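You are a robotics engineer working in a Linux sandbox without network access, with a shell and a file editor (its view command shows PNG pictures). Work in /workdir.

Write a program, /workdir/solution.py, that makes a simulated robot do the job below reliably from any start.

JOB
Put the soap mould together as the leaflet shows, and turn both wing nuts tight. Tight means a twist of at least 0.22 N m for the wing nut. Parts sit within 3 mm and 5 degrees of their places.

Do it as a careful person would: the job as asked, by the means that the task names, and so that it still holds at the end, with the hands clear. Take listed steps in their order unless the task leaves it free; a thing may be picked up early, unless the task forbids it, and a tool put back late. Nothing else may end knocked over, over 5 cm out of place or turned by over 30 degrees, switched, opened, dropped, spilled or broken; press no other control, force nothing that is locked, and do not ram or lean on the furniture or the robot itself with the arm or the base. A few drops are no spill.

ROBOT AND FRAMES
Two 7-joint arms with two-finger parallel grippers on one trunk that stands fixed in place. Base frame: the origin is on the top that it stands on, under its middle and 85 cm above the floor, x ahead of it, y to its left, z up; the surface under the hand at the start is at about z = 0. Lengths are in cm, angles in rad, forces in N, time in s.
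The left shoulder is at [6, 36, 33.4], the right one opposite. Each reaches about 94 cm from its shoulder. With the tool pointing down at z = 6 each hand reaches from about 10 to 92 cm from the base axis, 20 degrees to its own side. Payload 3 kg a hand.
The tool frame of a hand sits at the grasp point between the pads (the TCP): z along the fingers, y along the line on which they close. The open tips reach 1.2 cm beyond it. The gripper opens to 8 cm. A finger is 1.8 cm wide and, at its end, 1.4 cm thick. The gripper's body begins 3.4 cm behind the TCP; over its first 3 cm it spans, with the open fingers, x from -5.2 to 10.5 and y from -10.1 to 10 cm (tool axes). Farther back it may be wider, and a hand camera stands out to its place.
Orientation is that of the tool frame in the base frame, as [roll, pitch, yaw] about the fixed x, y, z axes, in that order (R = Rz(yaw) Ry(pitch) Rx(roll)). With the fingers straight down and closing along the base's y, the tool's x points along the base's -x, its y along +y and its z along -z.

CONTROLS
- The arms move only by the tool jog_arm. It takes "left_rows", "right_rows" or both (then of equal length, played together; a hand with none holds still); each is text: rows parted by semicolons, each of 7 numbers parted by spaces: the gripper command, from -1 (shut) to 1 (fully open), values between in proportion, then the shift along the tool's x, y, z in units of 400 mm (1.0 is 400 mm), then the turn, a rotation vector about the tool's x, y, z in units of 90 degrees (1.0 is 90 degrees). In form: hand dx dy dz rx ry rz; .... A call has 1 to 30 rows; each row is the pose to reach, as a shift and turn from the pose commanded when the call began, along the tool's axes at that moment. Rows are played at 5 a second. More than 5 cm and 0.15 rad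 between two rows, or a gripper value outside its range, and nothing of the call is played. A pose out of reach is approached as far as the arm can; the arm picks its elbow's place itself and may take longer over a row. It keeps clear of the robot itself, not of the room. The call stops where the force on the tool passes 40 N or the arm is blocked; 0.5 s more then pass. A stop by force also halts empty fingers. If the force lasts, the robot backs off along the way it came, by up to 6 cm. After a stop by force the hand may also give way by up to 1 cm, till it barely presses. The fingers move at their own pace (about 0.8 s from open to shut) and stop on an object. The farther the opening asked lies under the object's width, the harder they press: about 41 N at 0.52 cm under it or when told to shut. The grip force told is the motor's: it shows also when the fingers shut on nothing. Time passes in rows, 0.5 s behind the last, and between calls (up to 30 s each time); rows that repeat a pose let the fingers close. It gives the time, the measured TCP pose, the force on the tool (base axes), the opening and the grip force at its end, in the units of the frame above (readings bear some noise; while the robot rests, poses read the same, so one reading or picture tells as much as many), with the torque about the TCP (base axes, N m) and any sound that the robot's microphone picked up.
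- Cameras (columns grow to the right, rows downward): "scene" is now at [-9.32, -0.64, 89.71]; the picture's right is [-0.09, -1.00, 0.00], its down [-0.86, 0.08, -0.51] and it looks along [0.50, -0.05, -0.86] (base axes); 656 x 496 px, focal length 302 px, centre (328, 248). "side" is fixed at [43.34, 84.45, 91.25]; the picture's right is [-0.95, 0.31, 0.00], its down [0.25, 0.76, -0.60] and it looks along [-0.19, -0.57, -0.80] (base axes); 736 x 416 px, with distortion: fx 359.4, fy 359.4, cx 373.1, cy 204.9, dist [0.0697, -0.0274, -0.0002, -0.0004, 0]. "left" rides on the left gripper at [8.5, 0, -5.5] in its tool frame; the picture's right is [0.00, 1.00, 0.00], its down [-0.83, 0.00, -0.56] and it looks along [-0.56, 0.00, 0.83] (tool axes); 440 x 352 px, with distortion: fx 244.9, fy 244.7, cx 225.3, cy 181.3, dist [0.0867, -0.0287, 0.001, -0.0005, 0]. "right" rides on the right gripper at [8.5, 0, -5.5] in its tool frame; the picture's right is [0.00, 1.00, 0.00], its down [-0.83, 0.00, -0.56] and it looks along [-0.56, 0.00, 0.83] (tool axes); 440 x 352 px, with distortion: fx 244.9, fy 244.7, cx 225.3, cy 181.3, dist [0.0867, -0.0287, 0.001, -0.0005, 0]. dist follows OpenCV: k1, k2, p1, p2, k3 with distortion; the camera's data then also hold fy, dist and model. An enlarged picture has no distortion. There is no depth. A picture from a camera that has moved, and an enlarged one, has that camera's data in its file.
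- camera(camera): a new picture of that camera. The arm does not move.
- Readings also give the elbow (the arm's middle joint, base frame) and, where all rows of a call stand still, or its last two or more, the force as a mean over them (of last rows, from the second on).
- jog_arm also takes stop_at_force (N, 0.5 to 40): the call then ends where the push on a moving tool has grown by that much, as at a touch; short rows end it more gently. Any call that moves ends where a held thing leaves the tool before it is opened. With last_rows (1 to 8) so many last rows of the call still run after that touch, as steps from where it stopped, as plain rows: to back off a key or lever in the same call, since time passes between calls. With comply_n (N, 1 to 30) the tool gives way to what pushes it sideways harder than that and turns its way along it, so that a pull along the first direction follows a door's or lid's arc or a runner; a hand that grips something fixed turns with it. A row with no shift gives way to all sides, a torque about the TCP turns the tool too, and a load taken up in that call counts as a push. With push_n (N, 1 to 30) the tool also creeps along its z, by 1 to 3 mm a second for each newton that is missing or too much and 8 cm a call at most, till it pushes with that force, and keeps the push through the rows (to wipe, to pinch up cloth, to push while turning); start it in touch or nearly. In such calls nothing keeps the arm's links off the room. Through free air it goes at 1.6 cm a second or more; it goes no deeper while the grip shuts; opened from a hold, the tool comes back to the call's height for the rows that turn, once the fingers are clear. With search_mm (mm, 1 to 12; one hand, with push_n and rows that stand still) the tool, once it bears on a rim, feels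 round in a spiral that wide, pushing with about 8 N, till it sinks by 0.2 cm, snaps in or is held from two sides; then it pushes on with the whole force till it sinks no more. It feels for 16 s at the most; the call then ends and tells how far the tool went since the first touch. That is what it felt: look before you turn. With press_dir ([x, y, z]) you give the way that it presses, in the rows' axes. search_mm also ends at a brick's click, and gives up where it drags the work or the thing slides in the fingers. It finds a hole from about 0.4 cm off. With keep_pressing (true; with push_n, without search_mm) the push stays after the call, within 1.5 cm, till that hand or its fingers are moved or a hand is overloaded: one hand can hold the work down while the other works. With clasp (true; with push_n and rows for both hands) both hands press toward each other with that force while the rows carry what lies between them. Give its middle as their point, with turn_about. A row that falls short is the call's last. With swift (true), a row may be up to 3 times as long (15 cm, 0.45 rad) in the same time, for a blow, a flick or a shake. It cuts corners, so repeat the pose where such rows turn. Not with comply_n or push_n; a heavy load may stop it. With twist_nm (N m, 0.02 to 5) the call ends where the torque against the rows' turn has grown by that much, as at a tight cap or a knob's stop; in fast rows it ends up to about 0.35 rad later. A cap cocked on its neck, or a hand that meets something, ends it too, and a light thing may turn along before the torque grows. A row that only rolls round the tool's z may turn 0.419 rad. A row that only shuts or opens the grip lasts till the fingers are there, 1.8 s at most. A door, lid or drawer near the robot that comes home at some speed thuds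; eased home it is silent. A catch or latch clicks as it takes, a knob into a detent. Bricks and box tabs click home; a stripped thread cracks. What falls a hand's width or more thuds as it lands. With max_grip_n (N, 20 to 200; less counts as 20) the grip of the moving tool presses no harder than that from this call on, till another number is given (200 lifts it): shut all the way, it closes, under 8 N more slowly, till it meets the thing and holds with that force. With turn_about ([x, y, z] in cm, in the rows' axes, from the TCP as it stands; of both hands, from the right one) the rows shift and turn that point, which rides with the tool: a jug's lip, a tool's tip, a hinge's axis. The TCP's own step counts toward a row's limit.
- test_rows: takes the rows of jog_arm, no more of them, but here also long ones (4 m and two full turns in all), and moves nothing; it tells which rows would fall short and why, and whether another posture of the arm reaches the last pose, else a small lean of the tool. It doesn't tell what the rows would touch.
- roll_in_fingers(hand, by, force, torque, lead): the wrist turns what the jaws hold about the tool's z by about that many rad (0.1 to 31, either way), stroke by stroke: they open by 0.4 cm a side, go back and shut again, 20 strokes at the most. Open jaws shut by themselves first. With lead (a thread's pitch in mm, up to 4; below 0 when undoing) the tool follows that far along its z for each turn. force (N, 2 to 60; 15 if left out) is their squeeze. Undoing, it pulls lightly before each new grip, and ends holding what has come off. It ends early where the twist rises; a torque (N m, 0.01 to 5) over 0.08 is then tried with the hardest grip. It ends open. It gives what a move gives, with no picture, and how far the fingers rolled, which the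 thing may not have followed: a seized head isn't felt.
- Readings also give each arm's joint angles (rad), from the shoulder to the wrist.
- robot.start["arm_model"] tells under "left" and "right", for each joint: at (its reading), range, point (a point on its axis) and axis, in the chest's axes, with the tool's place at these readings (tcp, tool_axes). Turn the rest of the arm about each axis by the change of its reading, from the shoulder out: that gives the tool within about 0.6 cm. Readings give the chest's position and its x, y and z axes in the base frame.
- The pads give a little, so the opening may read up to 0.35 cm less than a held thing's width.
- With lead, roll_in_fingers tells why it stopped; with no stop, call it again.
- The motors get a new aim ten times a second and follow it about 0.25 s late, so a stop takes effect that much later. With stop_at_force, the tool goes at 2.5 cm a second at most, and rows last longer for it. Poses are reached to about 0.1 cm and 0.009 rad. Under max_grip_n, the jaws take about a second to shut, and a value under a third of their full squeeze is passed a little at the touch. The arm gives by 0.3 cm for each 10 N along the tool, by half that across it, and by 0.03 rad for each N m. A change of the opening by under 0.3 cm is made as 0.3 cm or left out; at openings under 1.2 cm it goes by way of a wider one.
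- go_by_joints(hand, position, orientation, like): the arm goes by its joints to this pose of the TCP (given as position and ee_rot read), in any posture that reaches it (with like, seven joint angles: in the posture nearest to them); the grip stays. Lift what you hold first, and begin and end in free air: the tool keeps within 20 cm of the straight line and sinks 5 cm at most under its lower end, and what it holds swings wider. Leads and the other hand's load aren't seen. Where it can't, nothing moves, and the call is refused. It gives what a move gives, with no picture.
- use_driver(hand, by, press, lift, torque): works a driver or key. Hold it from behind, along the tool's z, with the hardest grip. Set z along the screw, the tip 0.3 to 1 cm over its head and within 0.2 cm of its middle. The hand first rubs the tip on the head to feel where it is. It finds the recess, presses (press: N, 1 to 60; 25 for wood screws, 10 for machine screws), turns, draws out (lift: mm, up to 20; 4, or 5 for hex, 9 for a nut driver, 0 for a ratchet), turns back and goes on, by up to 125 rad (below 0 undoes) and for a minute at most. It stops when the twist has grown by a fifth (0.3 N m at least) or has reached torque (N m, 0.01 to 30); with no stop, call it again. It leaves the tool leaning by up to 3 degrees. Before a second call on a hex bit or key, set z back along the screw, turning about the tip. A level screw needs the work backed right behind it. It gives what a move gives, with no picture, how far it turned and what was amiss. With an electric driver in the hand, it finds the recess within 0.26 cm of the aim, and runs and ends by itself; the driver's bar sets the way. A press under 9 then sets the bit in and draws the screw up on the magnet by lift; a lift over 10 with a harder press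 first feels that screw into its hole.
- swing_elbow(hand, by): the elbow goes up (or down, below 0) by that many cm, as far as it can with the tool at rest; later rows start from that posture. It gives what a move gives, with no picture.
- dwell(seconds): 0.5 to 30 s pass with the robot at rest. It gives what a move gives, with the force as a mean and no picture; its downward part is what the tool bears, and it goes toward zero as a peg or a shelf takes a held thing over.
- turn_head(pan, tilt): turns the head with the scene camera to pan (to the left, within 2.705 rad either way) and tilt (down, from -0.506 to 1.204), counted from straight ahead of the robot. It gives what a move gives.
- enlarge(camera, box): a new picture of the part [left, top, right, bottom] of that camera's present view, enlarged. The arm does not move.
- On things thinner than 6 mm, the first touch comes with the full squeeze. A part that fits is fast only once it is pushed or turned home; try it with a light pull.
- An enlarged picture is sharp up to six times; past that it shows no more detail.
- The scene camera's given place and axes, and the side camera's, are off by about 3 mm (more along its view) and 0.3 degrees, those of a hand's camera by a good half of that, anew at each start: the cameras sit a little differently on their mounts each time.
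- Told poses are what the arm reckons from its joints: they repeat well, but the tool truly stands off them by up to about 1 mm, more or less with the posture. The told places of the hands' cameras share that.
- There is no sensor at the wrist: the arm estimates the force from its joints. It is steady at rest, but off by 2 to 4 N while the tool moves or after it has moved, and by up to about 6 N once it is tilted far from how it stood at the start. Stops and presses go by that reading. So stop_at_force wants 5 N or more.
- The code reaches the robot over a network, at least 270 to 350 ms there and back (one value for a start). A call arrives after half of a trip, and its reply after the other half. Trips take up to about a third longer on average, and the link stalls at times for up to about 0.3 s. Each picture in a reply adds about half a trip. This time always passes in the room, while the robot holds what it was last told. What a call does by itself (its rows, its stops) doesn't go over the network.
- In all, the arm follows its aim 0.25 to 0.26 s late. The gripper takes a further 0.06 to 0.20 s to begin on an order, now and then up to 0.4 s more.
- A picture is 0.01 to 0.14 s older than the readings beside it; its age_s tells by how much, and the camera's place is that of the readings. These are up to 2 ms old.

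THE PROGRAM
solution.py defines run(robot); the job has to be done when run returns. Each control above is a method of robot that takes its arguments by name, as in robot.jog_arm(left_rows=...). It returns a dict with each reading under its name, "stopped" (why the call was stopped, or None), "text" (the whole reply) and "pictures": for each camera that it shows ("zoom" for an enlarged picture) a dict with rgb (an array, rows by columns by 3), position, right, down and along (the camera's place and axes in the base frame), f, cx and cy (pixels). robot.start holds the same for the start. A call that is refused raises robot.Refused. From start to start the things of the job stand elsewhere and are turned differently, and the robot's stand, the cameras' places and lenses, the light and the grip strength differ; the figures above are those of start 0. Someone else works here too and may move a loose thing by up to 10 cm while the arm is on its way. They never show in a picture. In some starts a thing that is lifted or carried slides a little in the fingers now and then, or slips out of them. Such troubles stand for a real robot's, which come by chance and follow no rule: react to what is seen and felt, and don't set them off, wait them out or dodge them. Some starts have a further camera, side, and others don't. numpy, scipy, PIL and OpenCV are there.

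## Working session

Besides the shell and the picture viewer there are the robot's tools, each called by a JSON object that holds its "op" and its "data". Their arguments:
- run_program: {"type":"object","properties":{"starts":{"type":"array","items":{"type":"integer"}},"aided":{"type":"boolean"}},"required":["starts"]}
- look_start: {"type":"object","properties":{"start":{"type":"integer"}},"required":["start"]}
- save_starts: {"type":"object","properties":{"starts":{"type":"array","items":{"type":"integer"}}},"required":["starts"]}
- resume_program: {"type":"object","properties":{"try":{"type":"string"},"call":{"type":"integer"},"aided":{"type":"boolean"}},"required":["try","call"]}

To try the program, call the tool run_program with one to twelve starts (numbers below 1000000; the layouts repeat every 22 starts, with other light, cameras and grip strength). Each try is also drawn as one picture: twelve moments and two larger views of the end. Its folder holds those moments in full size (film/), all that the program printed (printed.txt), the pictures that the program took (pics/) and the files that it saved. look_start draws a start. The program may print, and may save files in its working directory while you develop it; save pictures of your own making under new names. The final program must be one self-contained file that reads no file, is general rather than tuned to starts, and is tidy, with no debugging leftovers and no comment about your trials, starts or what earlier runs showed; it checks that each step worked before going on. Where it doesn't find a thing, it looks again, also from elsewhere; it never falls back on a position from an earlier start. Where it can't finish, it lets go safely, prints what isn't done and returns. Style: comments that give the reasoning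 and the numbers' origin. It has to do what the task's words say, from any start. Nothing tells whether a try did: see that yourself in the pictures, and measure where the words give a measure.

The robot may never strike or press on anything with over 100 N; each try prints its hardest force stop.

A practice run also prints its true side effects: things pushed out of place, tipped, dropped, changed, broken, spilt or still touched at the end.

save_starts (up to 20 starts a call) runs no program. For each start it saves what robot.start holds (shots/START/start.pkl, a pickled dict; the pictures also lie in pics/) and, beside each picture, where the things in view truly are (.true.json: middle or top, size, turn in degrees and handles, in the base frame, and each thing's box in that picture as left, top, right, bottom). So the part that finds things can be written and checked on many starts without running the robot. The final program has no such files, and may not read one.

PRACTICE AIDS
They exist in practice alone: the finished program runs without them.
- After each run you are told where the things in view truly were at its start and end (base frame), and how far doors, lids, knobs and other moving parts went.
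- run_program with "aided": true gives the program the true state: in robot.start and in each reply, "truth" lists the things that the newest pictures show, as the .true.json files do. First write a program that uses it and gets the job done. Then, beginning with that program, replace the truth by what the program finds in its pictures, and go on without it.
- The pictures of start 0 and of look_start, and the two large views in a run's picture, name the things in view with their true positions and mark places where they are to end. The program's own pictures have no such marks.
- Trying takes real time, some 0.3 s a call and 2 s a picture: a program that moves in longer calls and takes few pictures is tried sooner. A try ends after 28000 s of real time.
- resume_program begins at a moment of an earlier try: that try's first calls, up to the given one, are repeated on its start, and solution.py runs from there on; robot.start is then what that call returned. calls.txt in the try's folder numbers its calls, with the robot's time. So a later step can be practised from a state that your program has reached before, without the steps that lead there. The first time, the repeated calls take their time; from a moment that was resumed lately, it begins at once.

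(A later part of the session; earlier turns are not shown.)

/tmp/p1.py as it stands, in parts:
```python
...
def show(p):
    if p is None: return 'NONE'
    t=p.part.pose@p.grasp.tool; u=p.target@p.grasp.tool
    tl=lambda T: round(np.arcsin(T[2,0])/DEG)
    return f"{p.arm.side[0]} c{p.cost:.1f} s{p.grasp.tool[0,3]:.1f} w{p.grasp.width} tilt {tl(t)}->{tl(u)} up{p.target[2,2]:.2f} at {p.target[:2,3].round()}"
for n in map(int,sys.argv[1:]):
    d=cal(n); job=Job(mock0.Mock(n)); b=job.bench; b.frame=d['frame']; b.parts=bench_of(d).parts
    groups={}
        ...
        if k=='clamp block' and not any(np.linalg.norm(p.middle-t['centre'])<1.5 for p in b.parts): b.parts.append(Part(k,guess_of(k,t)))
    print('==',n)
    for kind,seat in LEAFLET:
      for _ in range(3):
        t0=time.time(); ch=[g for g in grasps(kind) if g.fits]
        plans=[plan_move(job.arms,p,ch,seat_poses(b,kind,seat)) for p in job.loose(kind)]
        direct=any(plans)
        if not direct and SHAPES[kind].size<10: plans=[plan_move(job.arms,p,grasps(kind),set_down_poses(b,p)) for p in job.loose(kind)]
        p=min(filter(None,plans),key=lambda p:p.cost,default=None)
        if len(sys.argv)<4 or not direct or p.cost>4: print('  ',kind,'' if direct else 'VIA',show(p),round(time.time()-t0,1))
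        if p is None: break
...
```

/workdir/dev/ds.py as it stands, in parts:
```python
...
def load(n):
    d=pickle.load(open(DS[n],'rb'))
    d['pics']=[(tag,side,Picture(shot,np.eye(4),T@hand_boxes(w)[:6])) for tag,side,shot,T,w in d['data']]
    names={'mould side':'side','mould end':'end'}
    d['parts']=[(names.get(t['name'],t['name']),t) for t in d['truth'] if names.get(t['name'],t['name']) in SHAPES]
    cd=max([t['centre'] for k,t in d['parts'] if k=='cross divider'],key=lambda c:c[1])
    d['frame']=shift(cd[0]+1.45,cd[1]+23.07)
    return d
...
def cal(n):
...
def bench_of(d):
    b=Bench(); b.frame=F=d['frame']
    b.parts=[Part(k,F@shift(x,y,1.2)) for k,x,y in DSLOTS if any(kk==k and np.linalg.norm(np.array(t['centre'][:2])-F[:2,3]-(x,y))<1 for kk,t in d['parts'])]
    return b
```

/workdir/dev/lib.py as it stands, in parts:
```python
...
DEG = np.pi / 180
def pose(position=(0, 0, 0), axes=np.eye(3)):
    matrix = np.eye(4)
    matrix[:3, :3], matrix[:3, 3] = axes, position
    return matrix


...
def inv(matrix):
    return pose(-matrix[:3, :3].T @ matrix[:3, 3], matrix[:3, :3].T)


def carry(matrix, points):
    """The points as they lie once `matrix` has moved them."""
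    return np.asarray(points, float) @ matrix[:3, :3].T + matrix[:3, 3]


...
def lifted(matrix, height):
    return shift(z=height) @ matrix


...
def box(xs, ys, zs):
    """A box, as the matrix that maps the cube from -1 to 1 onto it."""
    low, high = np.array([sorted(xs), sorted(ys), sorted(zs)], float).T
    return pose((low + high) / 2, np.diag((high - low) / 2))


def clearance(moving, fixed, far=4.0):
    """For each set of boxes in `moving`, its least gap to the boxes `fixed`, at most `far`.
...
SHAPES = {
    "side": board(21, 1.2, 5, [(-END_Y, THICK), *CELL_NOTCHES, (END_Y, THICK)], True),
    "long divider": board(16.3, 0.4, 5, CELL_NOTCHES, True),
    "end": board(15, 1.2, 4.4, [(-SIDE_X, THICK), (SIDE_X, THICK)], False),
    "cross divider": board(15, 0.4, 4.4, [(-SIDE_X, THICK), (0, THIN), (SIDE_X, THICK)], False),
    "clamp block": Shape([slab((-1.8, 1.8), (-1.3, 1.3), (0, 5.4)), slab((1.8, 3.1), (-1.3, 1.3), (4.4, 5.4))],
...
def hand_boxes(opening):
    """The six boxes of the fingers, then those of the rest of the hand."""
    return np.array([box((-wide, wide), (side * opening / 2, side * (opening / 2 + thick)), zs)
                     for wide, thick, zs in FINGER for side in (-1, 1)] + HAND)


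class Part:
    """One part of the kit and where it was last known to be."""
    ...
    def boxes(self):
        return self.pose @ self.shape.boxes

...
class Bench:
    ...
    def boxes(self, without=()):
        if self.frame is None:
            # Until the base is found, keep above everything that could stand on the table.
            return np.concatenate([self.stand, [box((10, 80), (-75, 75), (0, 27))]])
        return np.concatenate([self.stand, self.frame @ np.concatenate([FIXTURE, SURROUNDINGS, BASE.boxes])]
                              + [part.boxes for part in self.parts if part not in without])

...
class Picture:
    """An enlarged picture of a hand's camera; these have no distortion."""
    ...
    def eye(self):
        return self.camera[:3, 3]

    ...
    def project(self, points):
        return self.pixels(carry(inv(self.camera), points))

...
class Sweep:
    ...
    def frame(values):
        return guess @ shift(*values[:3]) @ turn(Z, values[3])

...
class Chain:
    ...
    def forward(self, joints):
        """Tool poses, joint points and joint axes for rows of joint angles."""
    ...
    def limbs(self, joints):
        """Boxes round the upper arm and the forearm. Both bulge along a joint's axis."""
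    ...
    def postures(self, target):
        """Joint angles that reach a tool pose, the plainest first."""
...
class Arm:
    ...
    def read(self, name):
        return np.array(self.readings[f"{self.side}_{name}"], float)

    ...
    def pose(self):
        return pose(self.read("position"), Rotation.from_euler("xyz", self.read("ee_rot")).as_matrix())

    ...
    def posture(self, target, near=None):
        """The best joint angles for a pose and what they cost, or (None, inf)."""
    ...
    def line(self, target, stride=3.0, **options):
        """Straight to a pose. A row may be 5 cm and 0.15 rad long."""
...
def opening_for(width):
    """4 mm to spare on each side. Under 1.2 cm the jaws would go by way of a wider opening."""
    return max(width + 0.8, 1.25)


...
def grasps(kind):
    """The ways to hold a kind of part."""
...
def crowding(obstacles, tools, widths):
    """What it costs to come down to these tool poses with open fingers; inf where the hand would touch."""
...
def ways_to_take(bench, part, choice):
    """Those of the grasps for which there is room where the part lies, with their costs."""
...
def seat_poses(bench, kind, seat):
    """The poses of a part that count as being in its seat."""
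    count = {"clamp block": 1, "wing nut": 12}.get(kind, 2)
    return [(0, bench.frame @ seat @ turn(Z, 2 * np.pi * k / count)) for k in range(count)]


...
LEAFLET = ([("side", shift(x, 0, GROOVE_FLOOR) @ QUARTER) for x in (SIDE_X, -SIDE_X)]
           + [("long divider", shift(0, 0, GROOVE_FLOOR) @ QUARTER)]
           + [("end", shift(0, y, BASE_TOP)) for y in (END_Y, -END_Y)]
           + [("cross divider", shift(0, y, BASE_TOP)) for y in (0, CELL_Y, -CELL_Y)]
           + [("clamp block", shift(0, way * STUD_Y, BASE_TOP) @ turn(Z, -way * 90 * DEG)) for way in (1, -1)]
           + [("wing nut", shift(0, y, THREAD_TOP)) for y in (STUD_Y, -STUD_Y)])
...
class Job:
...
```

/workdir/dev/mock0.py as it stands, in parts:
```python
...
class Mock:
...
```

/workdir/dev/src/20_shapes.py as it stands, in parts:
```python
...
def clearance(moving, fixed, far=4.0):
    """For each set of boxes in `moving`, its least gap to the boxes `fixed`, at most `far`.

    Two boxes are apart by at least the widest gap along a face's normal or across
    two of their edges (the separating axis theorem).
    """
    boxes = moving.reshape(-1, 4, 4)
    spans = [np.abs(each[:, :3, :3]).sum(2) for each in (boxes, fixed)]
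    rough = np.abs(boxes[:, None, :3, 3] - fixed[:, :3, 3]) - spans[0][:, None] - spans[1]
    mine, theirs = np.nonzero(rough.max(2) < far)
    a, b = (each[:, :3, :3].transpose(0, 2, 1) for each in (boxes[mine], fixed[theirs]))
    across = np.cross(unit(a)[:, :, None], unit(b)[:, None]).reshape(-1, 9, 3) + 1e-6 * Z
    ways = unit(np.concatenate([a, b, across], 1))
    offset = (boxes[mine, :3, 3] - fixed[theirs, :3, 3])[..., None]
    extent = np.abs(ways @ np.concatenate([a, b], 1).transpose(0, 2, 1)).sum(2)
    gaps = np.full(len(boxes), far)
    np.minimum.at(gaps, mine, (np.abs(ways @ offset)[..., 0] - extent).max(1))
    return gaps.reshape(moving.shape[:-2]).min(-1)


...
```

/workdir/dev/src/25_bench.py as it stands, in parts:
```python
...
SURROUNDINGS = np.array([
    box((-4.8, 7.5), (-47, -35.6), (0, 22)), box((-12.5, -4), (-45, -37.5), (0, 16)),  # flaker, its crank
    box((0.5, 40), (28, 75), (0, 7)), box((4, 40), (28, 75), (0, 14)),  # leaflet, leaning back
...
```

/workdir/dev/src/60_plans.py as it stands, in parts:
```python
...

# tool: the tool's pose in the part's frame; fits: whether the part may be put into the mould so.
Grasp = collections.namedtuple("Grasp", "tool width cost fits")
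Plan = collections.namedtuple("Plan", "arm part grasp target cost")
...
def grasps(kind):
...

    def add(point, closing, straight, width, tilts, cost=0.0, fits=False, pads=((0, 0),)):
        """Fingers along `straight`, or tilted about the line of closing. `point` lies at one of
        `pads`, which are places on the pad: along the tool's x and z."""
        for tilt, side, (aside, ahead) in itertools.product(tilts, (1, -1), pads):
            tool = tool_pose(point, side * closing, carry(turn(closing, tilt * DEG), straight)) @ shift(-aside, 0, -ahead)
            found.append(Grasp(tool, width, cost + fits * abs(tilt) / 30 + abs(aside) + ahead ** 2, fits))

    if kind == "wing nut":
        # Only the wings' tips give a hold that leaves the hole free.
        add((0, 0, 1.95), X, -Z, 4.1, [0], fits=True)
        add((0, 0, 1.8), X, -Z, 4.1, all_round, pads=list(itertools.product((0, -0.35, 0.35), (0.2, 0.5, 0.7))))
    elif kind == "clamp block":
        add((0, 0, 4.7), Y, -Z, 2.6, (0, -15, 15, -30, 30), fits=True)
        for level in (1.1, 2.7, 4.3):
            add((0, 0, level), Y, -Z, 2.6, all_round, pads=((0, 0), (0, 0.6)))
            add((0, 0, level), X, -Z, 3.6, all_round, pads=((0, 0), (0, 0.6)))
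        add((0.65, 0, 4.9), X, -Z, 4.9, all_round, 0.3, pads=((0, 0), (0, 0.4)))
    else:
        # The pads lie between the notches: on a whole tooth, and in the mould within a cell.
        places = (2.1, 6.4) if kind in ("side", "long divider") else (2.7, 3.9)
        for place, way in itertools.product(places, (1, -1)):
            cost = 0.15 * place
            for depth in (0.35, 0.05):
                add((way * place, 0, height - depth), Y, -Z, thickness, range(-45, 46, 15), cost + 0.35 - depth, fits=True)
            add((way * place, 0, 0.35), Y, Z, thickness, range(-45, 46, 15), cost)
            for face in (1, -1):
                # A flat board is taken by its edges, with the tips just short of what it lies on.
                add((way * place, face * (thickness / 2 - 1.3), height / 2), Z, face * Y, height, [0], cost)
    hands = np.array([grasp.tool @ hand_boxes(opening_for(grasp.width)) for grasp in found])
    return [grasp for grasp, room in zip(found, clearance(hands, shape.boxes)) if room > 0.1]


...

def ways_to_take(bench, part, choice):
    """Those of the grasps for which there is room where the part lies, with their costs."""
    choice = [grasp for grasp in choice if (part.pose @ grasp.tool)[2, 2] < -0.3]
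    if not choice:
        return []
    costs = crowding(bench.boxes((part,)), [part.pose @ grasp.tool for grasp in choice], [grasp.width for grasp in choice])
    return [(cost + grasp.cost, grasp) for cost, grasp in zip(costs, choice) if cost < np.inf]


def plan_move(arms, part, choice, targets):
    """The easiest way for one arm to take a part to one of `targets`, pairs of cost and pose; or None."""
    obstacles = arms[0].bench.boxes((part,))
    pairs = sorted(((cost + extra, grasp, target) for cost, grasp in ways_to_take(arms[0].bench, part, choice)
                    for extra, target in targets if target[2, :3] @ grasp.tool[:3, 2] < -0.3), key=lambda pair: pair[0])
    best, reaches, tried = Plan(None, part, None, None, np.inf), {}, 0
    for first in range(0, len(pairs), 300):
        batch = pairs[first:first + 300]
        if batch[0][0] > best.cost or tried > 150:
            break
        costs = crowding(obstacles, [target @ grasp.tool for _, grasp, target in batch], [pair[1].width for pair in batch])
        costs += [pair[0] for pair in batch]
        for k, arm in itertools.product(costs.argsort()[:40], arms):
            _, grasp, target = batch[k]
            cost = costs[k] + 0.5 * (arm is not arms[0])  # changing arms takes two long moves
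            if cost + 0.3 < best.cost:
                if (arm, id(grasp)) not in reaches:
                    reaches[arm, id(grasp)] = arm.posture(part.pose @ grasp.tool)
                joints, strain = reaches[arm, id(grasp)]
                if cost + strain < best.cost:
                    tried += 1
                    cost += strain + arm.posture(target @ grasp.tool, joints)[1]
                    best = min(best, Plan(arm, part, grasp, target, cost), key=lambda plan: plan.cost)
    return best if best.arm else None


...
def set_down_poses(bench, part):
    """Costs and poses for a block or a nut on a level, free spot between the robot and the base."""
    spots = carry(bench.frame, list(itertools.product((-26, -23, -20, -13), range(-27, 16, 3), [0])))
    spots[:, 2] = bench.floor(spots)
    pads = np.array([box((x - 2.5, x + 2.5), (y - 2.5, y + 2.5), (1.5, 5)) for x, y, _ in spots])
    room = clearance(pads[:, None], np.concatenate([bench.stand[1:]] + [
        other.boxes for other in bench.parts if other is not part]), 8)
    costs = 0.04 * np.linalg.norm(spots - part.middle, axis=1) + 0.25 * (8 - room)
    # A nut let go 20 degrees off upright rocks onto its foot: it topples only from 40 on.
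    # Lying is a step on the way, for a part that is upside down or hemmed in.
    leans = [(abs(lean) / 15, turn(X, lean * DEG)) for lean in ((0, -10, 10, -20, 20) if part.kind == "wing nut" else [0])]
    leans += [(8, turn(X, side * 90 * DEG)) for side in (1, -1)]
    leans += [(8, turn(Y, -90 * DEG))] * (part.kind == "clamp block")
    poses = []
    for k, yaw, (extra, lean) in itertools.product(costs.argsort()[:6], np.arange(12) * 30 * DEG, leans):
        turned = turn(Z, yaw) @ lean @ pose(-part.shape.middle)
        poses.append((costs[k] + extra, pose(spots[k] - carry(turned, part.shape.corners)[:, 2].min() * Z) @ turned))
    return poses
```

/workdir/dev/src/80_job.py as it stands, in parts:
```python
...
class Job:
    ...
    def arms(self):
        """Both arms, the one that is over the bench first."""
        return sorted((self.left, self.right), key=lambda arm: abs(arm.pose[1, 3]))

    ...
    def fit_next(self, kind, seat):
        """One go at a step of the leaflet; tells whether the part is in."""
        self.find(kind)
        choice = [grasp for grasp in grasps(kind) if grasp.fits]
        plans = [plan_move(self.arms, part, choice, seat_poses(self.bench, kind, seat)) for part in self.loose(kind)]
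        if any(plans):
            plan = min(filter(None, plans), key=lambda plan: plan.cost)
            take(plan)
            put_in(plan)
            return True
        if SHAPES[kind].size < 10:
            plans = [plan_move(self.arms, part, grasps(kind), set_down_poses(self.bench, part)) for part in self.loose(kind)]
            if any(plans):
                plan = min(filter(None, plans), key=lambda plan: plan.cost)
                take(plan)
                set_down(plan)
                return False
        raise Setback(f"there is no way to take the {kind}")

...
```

```bash
cd /workdir && cat > /tmp/p2.py <<'E'
from ds import *
import mock0
print({k:(len(grasps(k)),sum(g.fits for g in grasps(k))) for k in SHAPES})
d=cal(0); job=Job(mock0.Mock(0)); b=job.bench; b.frame=d['frame']; b.parts=bench_of(d).parts
print(len(b.parts),d['frame'][:3,3])
E
dev/py /tmp/p2.py; grep -n "SLOTS" dev/ds.py | cut -c1-150
```

```text
{'side': (142, 84), 'long divider': (142, 84), 'end': (148, 88), 'cross divider': (148, 88), 'clamp block': (586, 10), 'wing nut': (650, 2)}
8 [31.75  3.27 -0.03]
28:DSLOTS=[('side',-3.45,17.8),('long divider',-3.45,21.7),('side',-3.45,25.6),('end',-1.45,-16.9),('end',-1.45,-20.2),('cross divider',-1.45,-23.1),(
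50:    b.parts=[Part(k,F@shift(x,y,1.2)) for k,x,y in DSLOTS if any(kk==k and np.linalg.norm(np.array(t['centre'][:2])-F[:2,3]-(x,y))<1 for kk,t in d[
```

```bash
cd /workdir && cat >> /tmp/p2.py <<'E'
p=b.parts[0]; ch=[g for g in grasps('side') if g.fits]
w=ways_to_take(b,p,ch); print(len(w),[round(c,2) for c,g in w][:10])
T=seat_poses(b,'side',LEAFLET[0][1])
print(crowding(b.boxes((p,)),[T[0][1]@g.tool for c,g in w],[g.width for c,g in w])[:10])
g=w[0][1] if w else ch[6]; print(p.pose@g.tool)
print(job.right.posture(p.pose@g.tool),job.right.chain.postures(p.pose@g.tool))
E
dev/py /tmp/p2.py
```

```text
{'side': (142, 84), 'long divider': (142, 84), 'end': (148, 88), 'cross divider': (148, 88), 'clamp block': (586, 10), 'wing nut': (650, 2)}
8 [31.75  3.27 -0.03]
0 []Traceback (most recent call last):
  File "/tmp/p2.py", line 9, in <module>
    print(crowding(b.boxes((p,)),[T[0][1]@g.tool for c,g in w],[g.width for c,g in w])[:10])
          ~~~~~~~~^^^^^^^^^^^^^^^^^^^^^^^^^^^^^^^^^^^^^^^^^^^^^^^^^^^^^^^^^^^^^^^^^^^^
  File "/workdir/dev/lib.py", line 1167, in crowding
    hands = np.array(tools)[:, None] @ np.array([opened[width] for width in widths])
            ~~~~~~~~~~~~~~~~~~~~~~~~~^~~~~~~~~~~~~~~~~~~~~~~~~~~~~~~~~~~~~~~~~~~~~~~
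ValueError: matmul: Input operand 1 has a mismatch in its core dimension 0, with gufunc signature (n?,k),(k,m?)->(n?,m?) (size 0 is different from 1)
```

```bash
cd /workdir && cat > /tmp/p2.py <<'E'
from ds import *
import mock0
d=cal(0); job=Job(mock0.Mock(0)); b=job.bench; b.frame=d['frame']; b.parts=bench_of(d).parts
p=b.parts[0]; ch=[g for g in grasps('side') if g.fits]
g=ch[6]; T=p.pose@g.tool; print(T,g.width); ob=b.boxes((p,))
for k,h in enumerate(T@hand_boxes(2)):
    c=clearance(ob[:,None],h[None]); print(k,c.min().round(2),c.argmin(),ob[c.argmin()][:3,3])
print(crowding(ob,[T],[g.width]))
E
dev/py /tmp/p2.py
```

```text
[[ 0.97 -0.   -0.26 30.44]
 [-0.   -1.    0.   21.08]
 [-0.26  0.   -0.97  5.81]
 [ 0.    0.    0.    1.  ]] 1.2
0 1.3 28 [28.35 24.98  3.66]
1 2.0 25 [31.75  3.27  1.32]
2 0.85 28 [28.35 24.98  3.66]
3 3.2 27 [31.77 14.72  6.12]
4 0.33 28 [28.35 24.98  3.66]
5 2.35 27 [31.77 14.72  6.12]
6 -0.75 27 [31.77 14.72  6.12]
7 3.95 27 [31.77 14.72  6.12]
8 -0.42 20 [48.24 20.74 12.22]
9 1.8 20 [48.24 20.74 12.22]
10 0.7 18 [55.61 54.72  9.96]
[inf]
```

```bash
cd /workdir && cat >> /tmp/p2.py <<'E'
for g in ch:
    T=p.pose@g.tool
    if abs(T[2,0])<.01:
        c=np.array([clearance(ob[:,None],h[None]) for h in T@hand_boxes(2)]); print(T[:3,3],T[0,0],c.min(1),c[6:].min(0).argmin(),crowding(ob,[T],[g.width]))
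E
dev/py /tmp/p2.py | tail -16
```

```text
[30.44 21.08  5.81] -0.9999973382677123 [ 2.    1.3   3.2   0.85  2.35  0.65 -0.45  3.65  3.84  4.    2.85] 27 [inf]
[30.44 21.08  5.81] 0.9999973382677123 [ 1.3   2.    0.85  3.2   0.65  2.35 -0.45  3.65  0.9   4.    2.85] 27 [inf]
[30.44 21.08  6.11] -0.9999973382677123 [ 2.25  1.3   3.2   0.85  2.35  0.95 -0.15  3.95  4.    4.    3.15] 27 [inf]
[30.44 21.08  6.11] 0.9999973382677123 [ 1.3   2.25  0.85  3.2   0.95  2.35 -0.15  3.95  0.9   4.    3.15] 27 [inf]
[26.24 21.09  5.81] -0.9999973382677123 [2.   1.3  3.55 0.85 4.   0.65 2.95 3.65 2.68 4.   4.  ] 3 [inf]
[26.24 21.09  5.81] 0.9999973382677123 [1.3  2.   0.85 3.55 0.65 4.   2.95 3.65 3.84 4.   4.  ] 27 [inf]
[26.24 21.09  6.11] -0.9999973382677123 [2.25 1.3  3.85 0.85 4.   0.95 2.95 3.95 2.68 4.   4.  ] 3 [inf]
[26.24 21.09  6.11] 0.9999973382677123 [1.3  2.25 0.85 3.85 0.95 4.   2.95 3.95 3.85 4.   4.  ] 27 [inf]
[34.74 21.07  5.81] -0.9999973382677123 [ 2.    1.3   3.2   0.85  2.35  0.65 -0.1   2.45  3.84  4.    0.7 ] 17 [inf]
[34.74 21.07  5.81] 0.9999973382677123 [ 1.3   2.    0.85  3.2   0.65  2.35 -0.1   3.65 -3.4  -0.05  0.7 ] 20 [inf]
[34.74 21.07  6.11] -0.9999973382677123 [ 2.25  1.3   3.2   0.85  2.35  0.95 -0.1   2.45  4.    4.    0.7 ] 17 [inf]
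[34.74 21.07  6.11] 0.9999973382677123 [ 1.3   2.25  0.85  3.2   0.95  2.35 -0.1   3.95 -3.4  -0.05  0.7 ] 20 [inf]
[21.94 21.1   5.81] -0.9999973382677123 [2.   1.3  3.55 0.85 4.   0.65 2.95 3.65 2.67 3.37 3.13] 3 [inf]
[21.94 21.1   5.81] 0.9999973382677123 [1.3  2.   0.85 3.55 0.65 4.   2.95 2.78 3.84 4.   3.13] 3 [inf]
[21.94 21.1   6.11] -0.9999973382677123 [2.25 1.3  3.85 0.85 4.   0.95 3.25 3.95 2.67 3.37 3.13] 3 [inf]
[21.94 21.1   6.11] 0.9999973382677123 [1.3  2.25 0.85 3.85 0.95 4.   3.25 2.78 3.85 4.   3.13] 3 [inf]
```

```bash
cd /workdir && sed -i 's/gaps = np.full(len(boxes), far)/gaps = np.full(len(boxes), float(far))/' dev/src/20_shapes.py && dev/py /tmp/p1.py 0 3 && dev/py /tmp/p1.py 1 2 5 6 7 9 12 13 15 16 18 | cut -c1-90
```

```text
== 0
   side  r c1.3 s-2.1 w1.2 tilt 0->0 up1.00 at [38.  3.] 0.3
   side  r c2.2 s-2.1 w1.2 tilt 0->0 up1.00 at [26.  3.] 0.2
   long divider  r c1.4 s-2.1 w0.4 tilt 0->0 up1.00 at [32.  3.] 0.1
   end  l c3.7 s-3.9 w1.2 tilt 0->0 up1.00 at [32. 12.] 0.6
   end  l c2.2 s-2.7 w1.2 tilt 0->0 up1.00 at [32. -6.] 0.0
   cross divider  l c2.6 s-2.7 w0.4 tilt 0->0 up1.00 at [32.  3.] 0.2
   cross divider VIA NONE 0.0
   cross divider VIA NONE 0.0
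   clamp block  r c1.7 s0.0 w2.6 tilt 0->0 up1.00 at [32. 15.] 0.3
   clamp block  r c2.6 s0.0 w2.6 tilt 0->0 up1.00 at [32. -8.] 0.2
   wing nut VIA r c10.1 s0.0 w4.1 tilt -20->50 up0.94 at [  6. -15.] 2.2
   wing nut VIA l c2.5 s0.0 w4.1 tilt 50->50 up1.00 at [  6. -15.] 2.6
   wing nut VIA l c2.8 s0.0 w4.1 tilt 50->50 up1.00 at [  6. -15.] 2.4
   wing nut VIA l c2.8 s0.0 w4.1 tilt 50->50 up1.00 at [  6. -15.] 2.5
   wing nut VIA l c2.8 s0.0 w4.1 tilt 50->50 up1.00 at [  6. -15.] 2.5
   wing nut VIA l c2.8 s0.0 w4.1 tilt 50->50 up1.00 at [  6. -15.] 2.5
== 3
   side  r c1.1 s-2.1 w1.2 tilt 0->0 up1.00 at [43.  3.] 0.1
   side  r c1.5 s-2.1 w1.2 tilt 0->0 up1.00 at [31.  3.] 0.1
   long divider  r c1.2 s-2.1 w0.4 tilt 0->0 up1.00 at [37.  3.] 0.1
   end  l c3.0 s-3.9 w1.2 tilt 0->0 up1.00 at [37. 12.] 0.3
   end  l c2.2 s-2.7 w1.2 tilt 0->0 up1.00 at [37. -6.] 0.0
   cross divider  l c2.3 s-2.7 w0.4 tilt 0->0 up1.00 at [37.  3.] 0.1
   cross divider VIA NONE 0.0
   cross divider VIA NONE 0.0
   clamp block  l c4.7 s0.0 w2.6 tilt 15->15 up1.00 at [37. 15.] 0.1
   clamp block VIA l c8.9 s0.0 w2.6 tilt 10->10 up0.00 at [20. -3.] 0.8
   clamp block VIA l c8.5 s0.5 w2.6 tilt 30->30 up0.00 at [20. -3.] 0.7
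   clamp block VIA l c8.5 s0.5 w2.6 tilt 30->30 up0.00 at [20. -3.] 0.7
   wing nut VIA l c10.6 s0.0 w4.1 tilt 0->0 up0.00 at [ 18. -14.] 0.8
   wing nut VIA l c10.3 s0.0 w4.1 tilt 0->0 up0.00 at [ 18. -14.] 0.5
   wing nut VIA l c10.3 s0.0 w4.1 tilt 0->0 up0.00 at [ 18. -14.] 0.5
   wing nut VIA l c10.3 s0.0 w4.1 tilt 0->0 up0.00 at [ 18. -14.] 0.5
   wing nut VIA l c10.3 s0.0 w4.1 tilt 0->0 up0.00 at [ 18. -14.] 0.5
   wing nut VIA l c10.3 s0.0 w4.1 tilt 0->0 up0.00 at [ 18. -14.] 0.5
== 1
   cross divider VIA NONE 0.0
   cross divider VIA NONE 0.0
   wing nut VIA l c11.6 s0.0 w4.1 tilt -2->0 up0.00 at [ 18. -13.] 0.6
   wing nut VIA l c9.9 s0.0 w4.1 tilt 0->0 up0.00 at [ 18. -13.] 0.3
   wing nut VIA l c9.9 s0.0 w4.1 tilt 0->0 up0.00 at [ 18. -13.] 0.3
   wing nut VIA l c9.9 s0.0 w4.1 tilt 0->0 up0.00 at [ 18. -13.] 0.3
   wing nut VIA l c9.9 s0.0 w4.1 tilt 0->0 up0.00 at [ 18. -13.] 0.3
   wing nut VIA l c9.9 s0.0 w4.1 tilt 0->0 up0.00 at [ 18. -13.] 0.3
== 2
   cross divider VIA NONE 0.0
   cross divider VIA NONE 0.0
   clamp block VIA l c4.4 s0.7 w4.9 tilt -10->-10 up1.00 at [ 11. -19.] 1.5
   clamp block VIA r c1.6 s0.7 w4.9 tilt 60->60 up1.00 at [ 11. -19.] 0.3
   clamp block VIA r c1.6 s0.7 w4.9 tilt 60->60 up1.00 at [ 11. -19.] 0.3
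   wing nut VIA l c13.5 s0.0 w4.1 tilt 9->10 up0.00 at [18.  6.] 1.3
   wing nut VIA r c10.5 s0.0 w4.1 tilt 0->0 up0.00 at [18.  9.] 0.5
   wing nut VIA r c10.2 s0.0 w4.1 tilt 0->0 up0.00 at [18.  9.] 0.4
   wing nut VIA r c10.2 s0.0 w4.1 tilt 0->0 up0.00 at [18.  9.] 0.4
   wing nut VIA r c10.2 s0.0 w4.1 tilt 0->0 up0.00 at [18.  9.] 0.4
   wing nut VIA r c10.2 s0.0 w4.1 tilt 0->0 up0.00 at [18.  9.] 0.4
== 5
   cross divider VIA NONE 0.0
   cross divider VIA NONE 0.0
   wing nut VIA NONE 0.1
   wing nut VIA NONE 0.1
== 6
   cross divider VIA NONE 0.0
   cross divider VIA NONE 0.0
   clamp block VIA NONE 0.0
   wing nut VIA NONE 0.1
   wing nut VIA NONE 0.1
== 7
   end  l c5.5 s3.9 w1.2 tilt -15->-15 up1.00 at [ 37. -11.] 0.1
   cross divider VIA NONE 0.0
   cross divider VIA NONE 0.0
   clamp block VIA l c12.2 s0.0 w3.6 tilt -21->-20 up0.00 at [ 13. -13.] 0.1
   clamp block VIA l c9.9 s0.0 w3.6 tilt -10->-10 up0.00 at [ 13. -13.] 0.8
   clamp block VIA l c9.9 s0.0 w3.6 tilt -10->-10 up0.00 at [ 13. -13.] 0.8
   wing nut VIA NONE 0.0
== 9
   cross divider VIA NONE 0.0
   cross divider VIA NONE 0.0
   wing nut VIA NONE 0.1
   wing nut VIA NONE 0.1
== 12
   cross divider VIA NONE 0.0
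   cross divider VIA NONE 0.0
   wing nut VIA l c7.6 s0.0 w4.1 tilt -18->50 up0.94 at [  6. -14.] 0.6
   wing nut VIA l c2.8 s0.0 w4.1 tilt 50->50 up1.00 at [  6. -14.] 2.5
   wing nut VIA l c3.0 s0.0 w4.1 tilt 50->50 up1.00 at [  6. -14.] 2.0
   wing nut VIA l c3.0 s0.0 w4.1 tilt 50->50 up1.00 at [  6. -14.] 2.0
   wing nut VIA l c3.0 s0.0 w4.1 tilt 50->50 up1.00 at [  6. -14.] 2.0
   wing nut VIA l c3.0 s0.0 w4.1 tilt 50->50 up1.00 at [  6. -14.] 1.8
== 13
   cross divider VIA NONE 0.0
   cross divider VIA NONE 0.0
   wing nut VIA NONE 0.1
   wing nut VIA NONE 0.1
== 15
   cross divider VIA NONE 0.0
   cross divider VIA NONE 0.0
   wing nut VIA NONE 0.1
   wing nut VIA NONE 0.1
== 16
   end  l c4.2 s-3.9 w1.2 tilt 0->0 up1.00 at [31. 12.] 0.6
   cross divider VIA NONE 0.0
   cross divider VIA NONE 0.0
   wing nut VIA NONE 0.0
   wing nut VIA NONE 0.0
== 18
   end VIA NONE 0.0
   cross divider VIA NONE 0.0
   cross divider VIA NONE 0.0
```

```bash
cd /workdir && python - <<'E'
def sub(f,a,b):
    f='/workdir/dev/src/'+f; s=open(f).read(); assert a in s,(f,a); open(f,'w').write(s.replace(a,b,1))
sub('25_bench.py',"box((-12.5, -4), (-45, -37.5), (0, 16)),  # flaker, its crank","  # flaker, its crank and its drawer\n    box((-12.5, -4), (-45, -39.4), (0, 16)), box((-7, -4), (-45, -37.5), (0, 5.5)),")
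sub('60_plans.py',"else (2.7, 3.9)","else (2.7, 3.3, 3.9)")
sub('60_plans.py','''        add((0, 0, 1.95), X, -Z, 4.1, [0], fits=True)
        add((0, 0, 1.8), X, -Z, 4.1, all_round, pads=list(itertools.product((0, -0.35, 0.35), (0.2, 0.5, 0.7))))
''','''        add((0, 0, 1.8), X, -Z, 4.1, all_round, pads=list(itertools.product((0, -0.35, 0.35), (0.15, 0.45, 0.7))))
''')
sub('60_plans.py','''        add((0, 0, 4.7), Y, -Z, 2.6, (0, -15, 15, -30, 30), fits=True)
        for level in (1.1, 2.7, 4.3):
            add((0, 0, level), Y, -Z, 2.6, all_round, pads=((0, 0), (0, 0.6)))
            add((0, 0, level), X, -Z, 3.6, all_round, pads=((0, 0), (0, 0.6)))
''','''        for level, (closing, width) in itertools.product((1.1, 2.7, 4.5), ((Y, 2.6), (X, 3.6))):
            add((0, 0, level), closing, -Z, width, all_round, pads=((0, 0), (0, 0.6)))
''')
sub('60_plans.py',"cost=0.0, fits=False, pads","cost=0.0, pads")
sub('60_plans.py',"found.append(Grasp(tool, width, cost + fits * abs(tilt) / 30 + abs(aside) + ahead ** 2, fits))","found.append(Grasp(tool, width, cost + abs(aside) + ahead ** 2))")
sub('60_plans.py',"cost + 0.35 - depth, fits=True)","cost + 0.35 - depth)")
sub('60_plans.py','''# tool: the tool's pose in the part's frame; fits: whether the part may be put into the mould so.
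Grasp = collections.namedtuple("Grasp", "tool width cost fits")''','''Grasp = collections.namedtuple("Grasp", "tool width cost")  # tool: its pose in the part's frame''')
s=open('/workdir/dev/src/60_plans.py').read()
a=s.index('def ways_to_take('); b=s.index('    best, reaches')
s=s[:a]+'''def slant(tool, where=np.eye(4)):
    """What it costs that the tool does not point down; inf from a little past level on."""
    angle = np.arccos(np.clip(-where[2, :3] @ tool[:3, 2], -1, 1))
    return angle / (35 * DEG) if angle < 101 * DEG else np.inf


def ways_to_take(bench, part):
    """The grasps for which there is room where a part lies, with their costs."""
    choice = [grasp for grasp in grasps(part.kind) if slant(grasp.tool, part.pose) < 2]
    if not choice:
        return []
    costs = crowding(bench.boxes((part,)), [part.pose @ grasp.tool for grasp in choice], [grasp.width for grasp in choice])
    return [(cost + grasp.cost + 0.5 * slant(grasp.tool, part.pose), grasp)
            for cost, grasp in zip(costs, choice) if cost < np.inf]


def plan_move(arms, part, targets):
    """The easiest way for one arm to take a part to one of `targets`, pairs of cost and pose; or None."""
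    obstacles = arms[0].bench.boxes((part,))
    pairs = ((cost + extra + slant(grasp.tool, target), grasp, target)
             for cost, grasp in ways_to_take(arms[0].bench, part) for extra, target in targets)
    pairs = sorted((pair for pair in pairs if pair[0] < np.inf), key=lambda pair: pair[0])
'''+s[b:]
open('/workdir/dev/src/60_plans.py','w').write(s)
sub('80_job.py',"        choice = [grasp for grasp in grasps(kind) if grasp.fits]\n","")
sub('80_job.py',"part, choice, seat_poses","part, seat_poses")
sub('80_job.py',"part, grasps(kind), set_down","part, set_down")
sub('60_plans.py',"itertools.product((-26, -23, -20, -13), range(-27, 16, 3), [0])","itertools.product((-23, -20, -13), range(-27, 16, 3), [0])")
sub('60_plans.py','''    room = clearance(pads[:, None], np.concatenate([bench.stand[1:]] + [
        other.boxes for other in bench.parts if other is not part]), 8)
    costs = 0.04 * np.linalg.norm(spots - part.middle, axis=1) + 0.25 * (8 - room)''','''    room = np.minimum(clearance(pads[:, None], bench.stand[1:], 12) - 4, clearance(
        pads[:, None], np.concatenate([other.boxes for other in bench.parts if other is not part]), 8))
    costs = 0.02 * np.linalg.norm(spots - part.middle, axis=1) + 0.3 * (8 - room)''')
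s=open('/tmp/p1.py').read()
s=s.replace("; ch=[g for g in grasps(kind) if g.fits]","").replace("p,ch,seat","p,seat").replace("p,grasps(kind),set","p,set").replace("tl=lambda T: round(np.arcsin(T[2,0])/DEG)","tl=lambda T: round(np.arctan2(T[2,0],-T[2,2])/DEG)").replace("p.cost>4","p.cost>4.5")
open('/tmp/p1.py','w').write(s)
E
dev/py /tmp/p1.py 0 3 1 2 5 6 7 9 12 13 15 16 18 | cut -c1-90
```

```text
== 0
   cross divider VIA NONE 0.0
   cross divider VIA NONE 0.0
   wing nut  l c8.9 s0.0 w4.1 tilt 31->-60 up1.00 at [32. 15.] 0.3
   wing nut  r c9.1 s0.0 w4.1 tilt -20->70 up1.00 at [32. -8.] 0.1
== 3
   cross divider VIA NONE 0.0
   cross divider VIA NONE 0.0
   clamp block VIA l c9.7 s0.0 w2.6 tilt 0->0 up0.00 at [20. -6.] 0.8
   clamp block VIA l c9.7 s0.0 w2.6 tilt 0->0 up0.00 at [20. -6.] 0.6
   clamp block VIA l c9.7 s0.0 w2.6 tilt 0->0 up0.00 at [20. -6.] 0.6
   wing nut  l c7.7 s0.0 w4.1 tilt 30->-60 up1.00 at [37. 15.] 0.3
   wing nut VIA l c13.6 s0.0 w4.1 tilt -12->-10 up0.00 at [ 25. -15.] 0.2
   wing nut  l c7.8 s0.0 w4.1 tilt 30->-60 up1.00 at [37. -8.] 0.5
== 1
   cross divider VIA NONE 0.0
   cross divider VIA NONE 0.0
   wing nut  l c8.0 s0.0 w4.1 tilt 28->-60 up1.00 at [37. 10.] 0.3
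   wing nut VIA NONE 0.1
== 2
   cross divider VIA NONE 0.0
   cross divider VIA NONE 0.0
   clamp block VIA l c4.8 s0.7 w4.9 tilt 10->10 up1.00 at [17.  5.] 0.9
   wing nut VIA l c10.9 s0.0 w4.1 tilt -19->50 up0.94 at [ 14. -16.] 0.9
   wing nut VIA NONE 0.1
== 5
   cross divider VIA NONE 0.0
   cross divider VIA NONE 0.0
   wing nut VIA NONE 0.1
   wing nut VIA NONE 0.1
== 6
   cross divider VIA NONE 0.0
   cross divider VIA NONE 0.0
   clamp block VIA NONE 0.0
   wing nut VIA NONE 0.1
   wing nut VIA NONE 0.1
== 7
   end  l c5.7 s3.9 w1.2 tilt -15->-15 up1.00 at [ 37. -11.] 0.1
   cross divider VIA NONE 0.0
   cross divider VIA NONE 0.0
   clamp block VIA l c14.0 s0.0 w3.6 tilt -21->-20 up0.00 at [ 16. -14.] 0.1
   clamp block VIA l c10.8 s0.0 w3.6 tilt 0->0 up0.00 at [ 14. -13.] 0.5
   clamp block VIA l c10.7 s0.0 w3.6 tilt 0->0 up0.00 at [14. -1.] 1.1
   wing nut VIA NONE 0.1
== 9
   cross divider VIA NONE 0.0
   cross divider VIA NONE 0.0
   wing nut VIA l c15.8 s0.0 w4.1 tilt -12->-10 up0.00 at [18. -5.] 0.3
   wing nut VIA l c11.4 s0.0 w4.1 tilt 0->0 up0.00 at [18. -5.] 1.4
   wing nut VIA l c11.4 s0.0 w4.1 tilt 0->0 up0.00 at [18. -5.] 1.4
   wing nut VIA l c11.4 s0.0 w4.1 tilt 0->0 up0.00 at [18. -5.] 1.1
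   wing nut VIA l c11.4 s0.0 w4.1 tilt 0->0 up0.00 at [18. -5.] 1.2
   wing nut VIA l c11.4 s0.0 w4.1 tilt 0->0 up0.00 at [18. -5.] 1.1
== 12
   cross divider VIA NONE 0.0
   cross divider VIA NONE 0.0
   wing nut  l c8.3 s0.0 w4.1 tilt 18->-70 up1.00 at [32. 10.] 0.1
   wing nut  r c8.4 s0.0 w4.1 tilt -18->70 up1.00 at [ 32. -13.] 0.2
== 13
   cross divider VIA NONE 0.0
   cross divider VIA NONE 0.0
   wing nut VIA NONE 0.3
   wing nut VIA NONE 0.2
== 15
   cross divider VIA NONE 0.0
   cross divider VIA NONE 0.0
   wing nut VIA NONE 0.1
   wing nut VIA NONE 0.1
== 16
   cross divider VIA NONE 0.0
   cross divider VIA NONE 0.0
   wing nut VIA NONE 0.1
   wing nut VIA NONE 0.1
== 18
   end VIA NONE 0.0
   cross divider VIA NONE 0.0
   cross divider VIA NONE 0.0
```

```bash
cd /workdir && python - <<'E'
s=open('/tmp/p1.py').read()
a=s.index("    d=cal(n); job"); b=s.index("    print('==',n)")
body=s[a:b]
open('/workdir/dev/pl.py','w').write('''from ds import *
import mock0,os
def setup(n):
    f=f'/workdir/dev/cache_{n}.pkl'
    if not os.path.exists(f):
'''+''.join('    '+l+'\n' for l in body.splitlines())+'''        pickle.dump((b.frame,[(p.kind,p.pose) for p in b.parts]),open(f,'wb'))
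    job=Job(mock0.Mock(n)); job.bench.frame,ps=pickle.load(open(f,'rb')); job.bench.parts=[Part(*p) for p in ps]
    return job,job.bench
tl=lambda T: round(np.arctan2(T[2,0],-T[2,2])/DEG)
def why(b,part,T,w):
    ob=b.boxes((part,)); out=[]
    c=np.min([[clearance(ob[:,None],h[None]) for h in lifted(T,z)@hand_boxes(opening_for(w))] for z in(0,1.5,3,5)],0)
    for nm,cc,o in(('f',c[:6],0),('b',c[6:],6)):
        i,j=np.unravel_index(cc.argmin(),cc.shape); out.append(f"{nm}{i+o}:{cc.min():.2f}@{(ob[j][:3,3]-b.frame[:3,3]).round().astype(int).tolist()}")
    return ' '.join(out)
def show(p):
    if p is None: return 'NONE'
    t=p.part.pose@p.grasp.tool; u=p.target@p.grasp.tool
    return f"{p.arm.side[0]} c{p.cost:.1f} s{p.grasp.tool[0,3]:.1f} w{p.grasp.width} tilt {tl(t)}->{tl(u)} up{p.target[2,2]:.2f} at {p.target[:2,3].round()}"
''')
s="from pl import *\nfor n in map(int,sys.argv[1:]):\n    job,b=setup(n)\n"+s[b:]
open('/workdir/dev/p1.py','w').write(s)
E
cat > /tmp/p2.py <<'E'
from pl import *
job,b=setup(0)
for (k,seat),p in zip(LEAFLET[:6],[b.parts[i] for i in(0,2,1,3,4,5)]): p.pose=b.frame@seat; p.seat=seat
p=b.parts[7]; seat=b.frame@LEAFLET[6][1]
for g in grasps(p.kind):
    T=p.pose@g.tool
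    if g.width<1 and g.tool[0,3]<0 and g.tool[2,3]>4.2 and T[0,2]>.2: print(g.tool[0,3].round(1),tl(T),why(b,p,T,g.width),'|',why(b,p,seat@g.tool,g.width))
E
dev/py /tmp/p2.py
```

```text
-2.7 -45 f5:-0.12@[-2, -26, 3] b10:-5.67@[-26, -39, 20] | f4:0.63@[-6, 0, 5] b8:-2.20@[-14, 2, 4]
-2.7 45 f4:-0.12@[-2, -26, 3] b10:-5.67@[-26, -39, 20] | f4:0.63@[-6, 0, 5] b6:0.66@[-6, 0, 5]
-2.7 -30 f3:0.02@[-2, -26, 3] b10:-2.18@[-26, -39, 20] | f5:0.73@[0, 9, 5] b8:-0.52@[-14, 2, 4]
-2.7 30 f2:0.02@[-2, -26, 3] b10:-2.18@[-26, -39, 20] | f5:0.73@[0, 0, 5] b6:1.66@[0, 9, 5]
-2.7 -15 f3:0.09@[-2, -26, 3] b10:-2.40@[1, -41, 11] | f5:0.73@[0, 9, 5] b6:1.46@[0, 11, 6]
-2.7 15 f2:0.09@[-2, -26, 3] b10:-2.40@[1, -41, 11] | f5:0.73@[0, 0, 5] b6:1.46@[0, 11, 6]
-3.3 -45 f5:-0.12@[-2, -26, 3] b10:-5.67@[-26, -39, 20] | f4:0.21@[-6, 0, 5] b8:-2.20@[-14, 2, 4]
-3.3 45 f4:-0.12@[-2, -26, 3] b10:-5.67@[-26, -39, 20] | f4:0.21@[-6, 0, 5] b6:0.66@[0, 0, 5]
-3.3 -30 f3:0.02@[-2, -26, 3] b10:-2.70@[-26, -39, 20] | f4:0.52@[-6, 0, 5] b8:-0.52@[-14, 2, 4]
-3.3 30 f2:0.02@[-2, -26, 3] b10:-2.70@[-26, -39, 20] | f4:0.52@[-6, 0, 5] b6:1.66@[0, 9, 5]
-3.3 -15 f3:0.09@[-2, -26, 3] b10:-2.03@[1, -41, 11] | f5:0.72@[-6, 0, 5] b6:1.63@[0, 11, 6]
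-3.3 15 f2:0.09@[-2, -26, 3] b10:-2.03@[1, -41, 11] | f4:0.72@[-6, 0, 5] b6:1.63@[0, 11, 6]
-3.9 -45 f5:-0.12@[-2, -26, 3] b10:-5.67@[-26, -39, 20] | f4:-0.12@[-6, 0, 5] b8:-1.80@[-14, 2, 4]
-3.9 45 f4:-0.12@[-2, -26, 3] b10:-5.67@[-26, -39, 20] | f5:-0.12@[-6, 0, 5] b6:0.72@[0, 0, 5]
-3.9 -30 f3:0.02@[-2, -26, 3] b10:-3.22@[-26, -39, 20] | f3:0.15@[-6, 0, 5] b8:-0.52@[-14, 2, 4]
-3.9 30 f2:0.02@[-2, -26, 3] b10:-3.22@[-26, -39, 20] | f2:0.15@[-6, 0, 5] b6:1.66@[0, 9, 5]
-3.9 -15 f3:0.09@[-2, -26, 3] b10:-1.43@[1, -41, 11] | f3:0.29@[-6, 0, 5] b6:2.23@[0, 11, 6]
-3.9 15 f2:0.09@[-2, -26, 3] b10:-1.43@[1, -41, 11] | f2:0.29@[-6, 0, 5] b6:2.23@[0, 11, 6]
```

```bash
cd /workdir && cat > /tmp/p3.py <<'E'
from pl import *
import json
job,b=setup(0)
st=job.left.robot.start
for a in (job.left,):
    T,P,Lx=a.chain.forward(a.joints); print(carry(inv(T[0]),P[0])); print((Lx[0]@T[0][:3,:3]))
ims=[]
for cam in('side','scene'):
    s=st['pictures'][cam]; k=3
    im=cv2.resize(s['rgb'][:,:,::-1].copy(),None,fx=k,fy=k,interpolation=cv2.INTER_CUBIC); p=Picture(s,np.eye(4),[])
    for a in(job.left,job.right):
        for B in list(a.pose@hand_boxes(8)[6:])+list(a.chain.limbs(a.joints)[0][1:])+list(a.column):
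            c=np.array(list(itertools.product((-1,1),repeat=3))); uv=(p.project(carry(B,c))+.5)*k
            for i in range(8):
                for j in range(i):
                    if (c[i]!=c[j]).sum()==1: cv2.line(im,tuple(uv[i].astype(int)),tuple(uv[j].astype(int)),(0,255,0),1)
    ims.append(im)
cv2.imwrite('/tmp/a.png',ims[0][:1100,500:1900])
E
dev/py /tmp/p3.py
```

```text
[[ 50.22  15.47  -1.2 ]
 [ 50.22  15.47  -1.2 ]
 [ 51.9   15.84 -32.76]
 [ 44.03  13.43 -33.21]
 [  8.41   2.56 -20.7 ]
 [  8.41   2.56 -20.7 ]
 [  0.    -0.   -10.  ]]
[[-0.   -0.    1.  ]
 [-0.21  0.98  0.  ]
 [-0.05 -0.01  1.  ]
 [-0.29  0.96 -0.  ]
 [ 0.82  0.25 -0.51]
 [-0.29  0.96 -0.  ]
 [ 0.    0.   -1.  ]]
```

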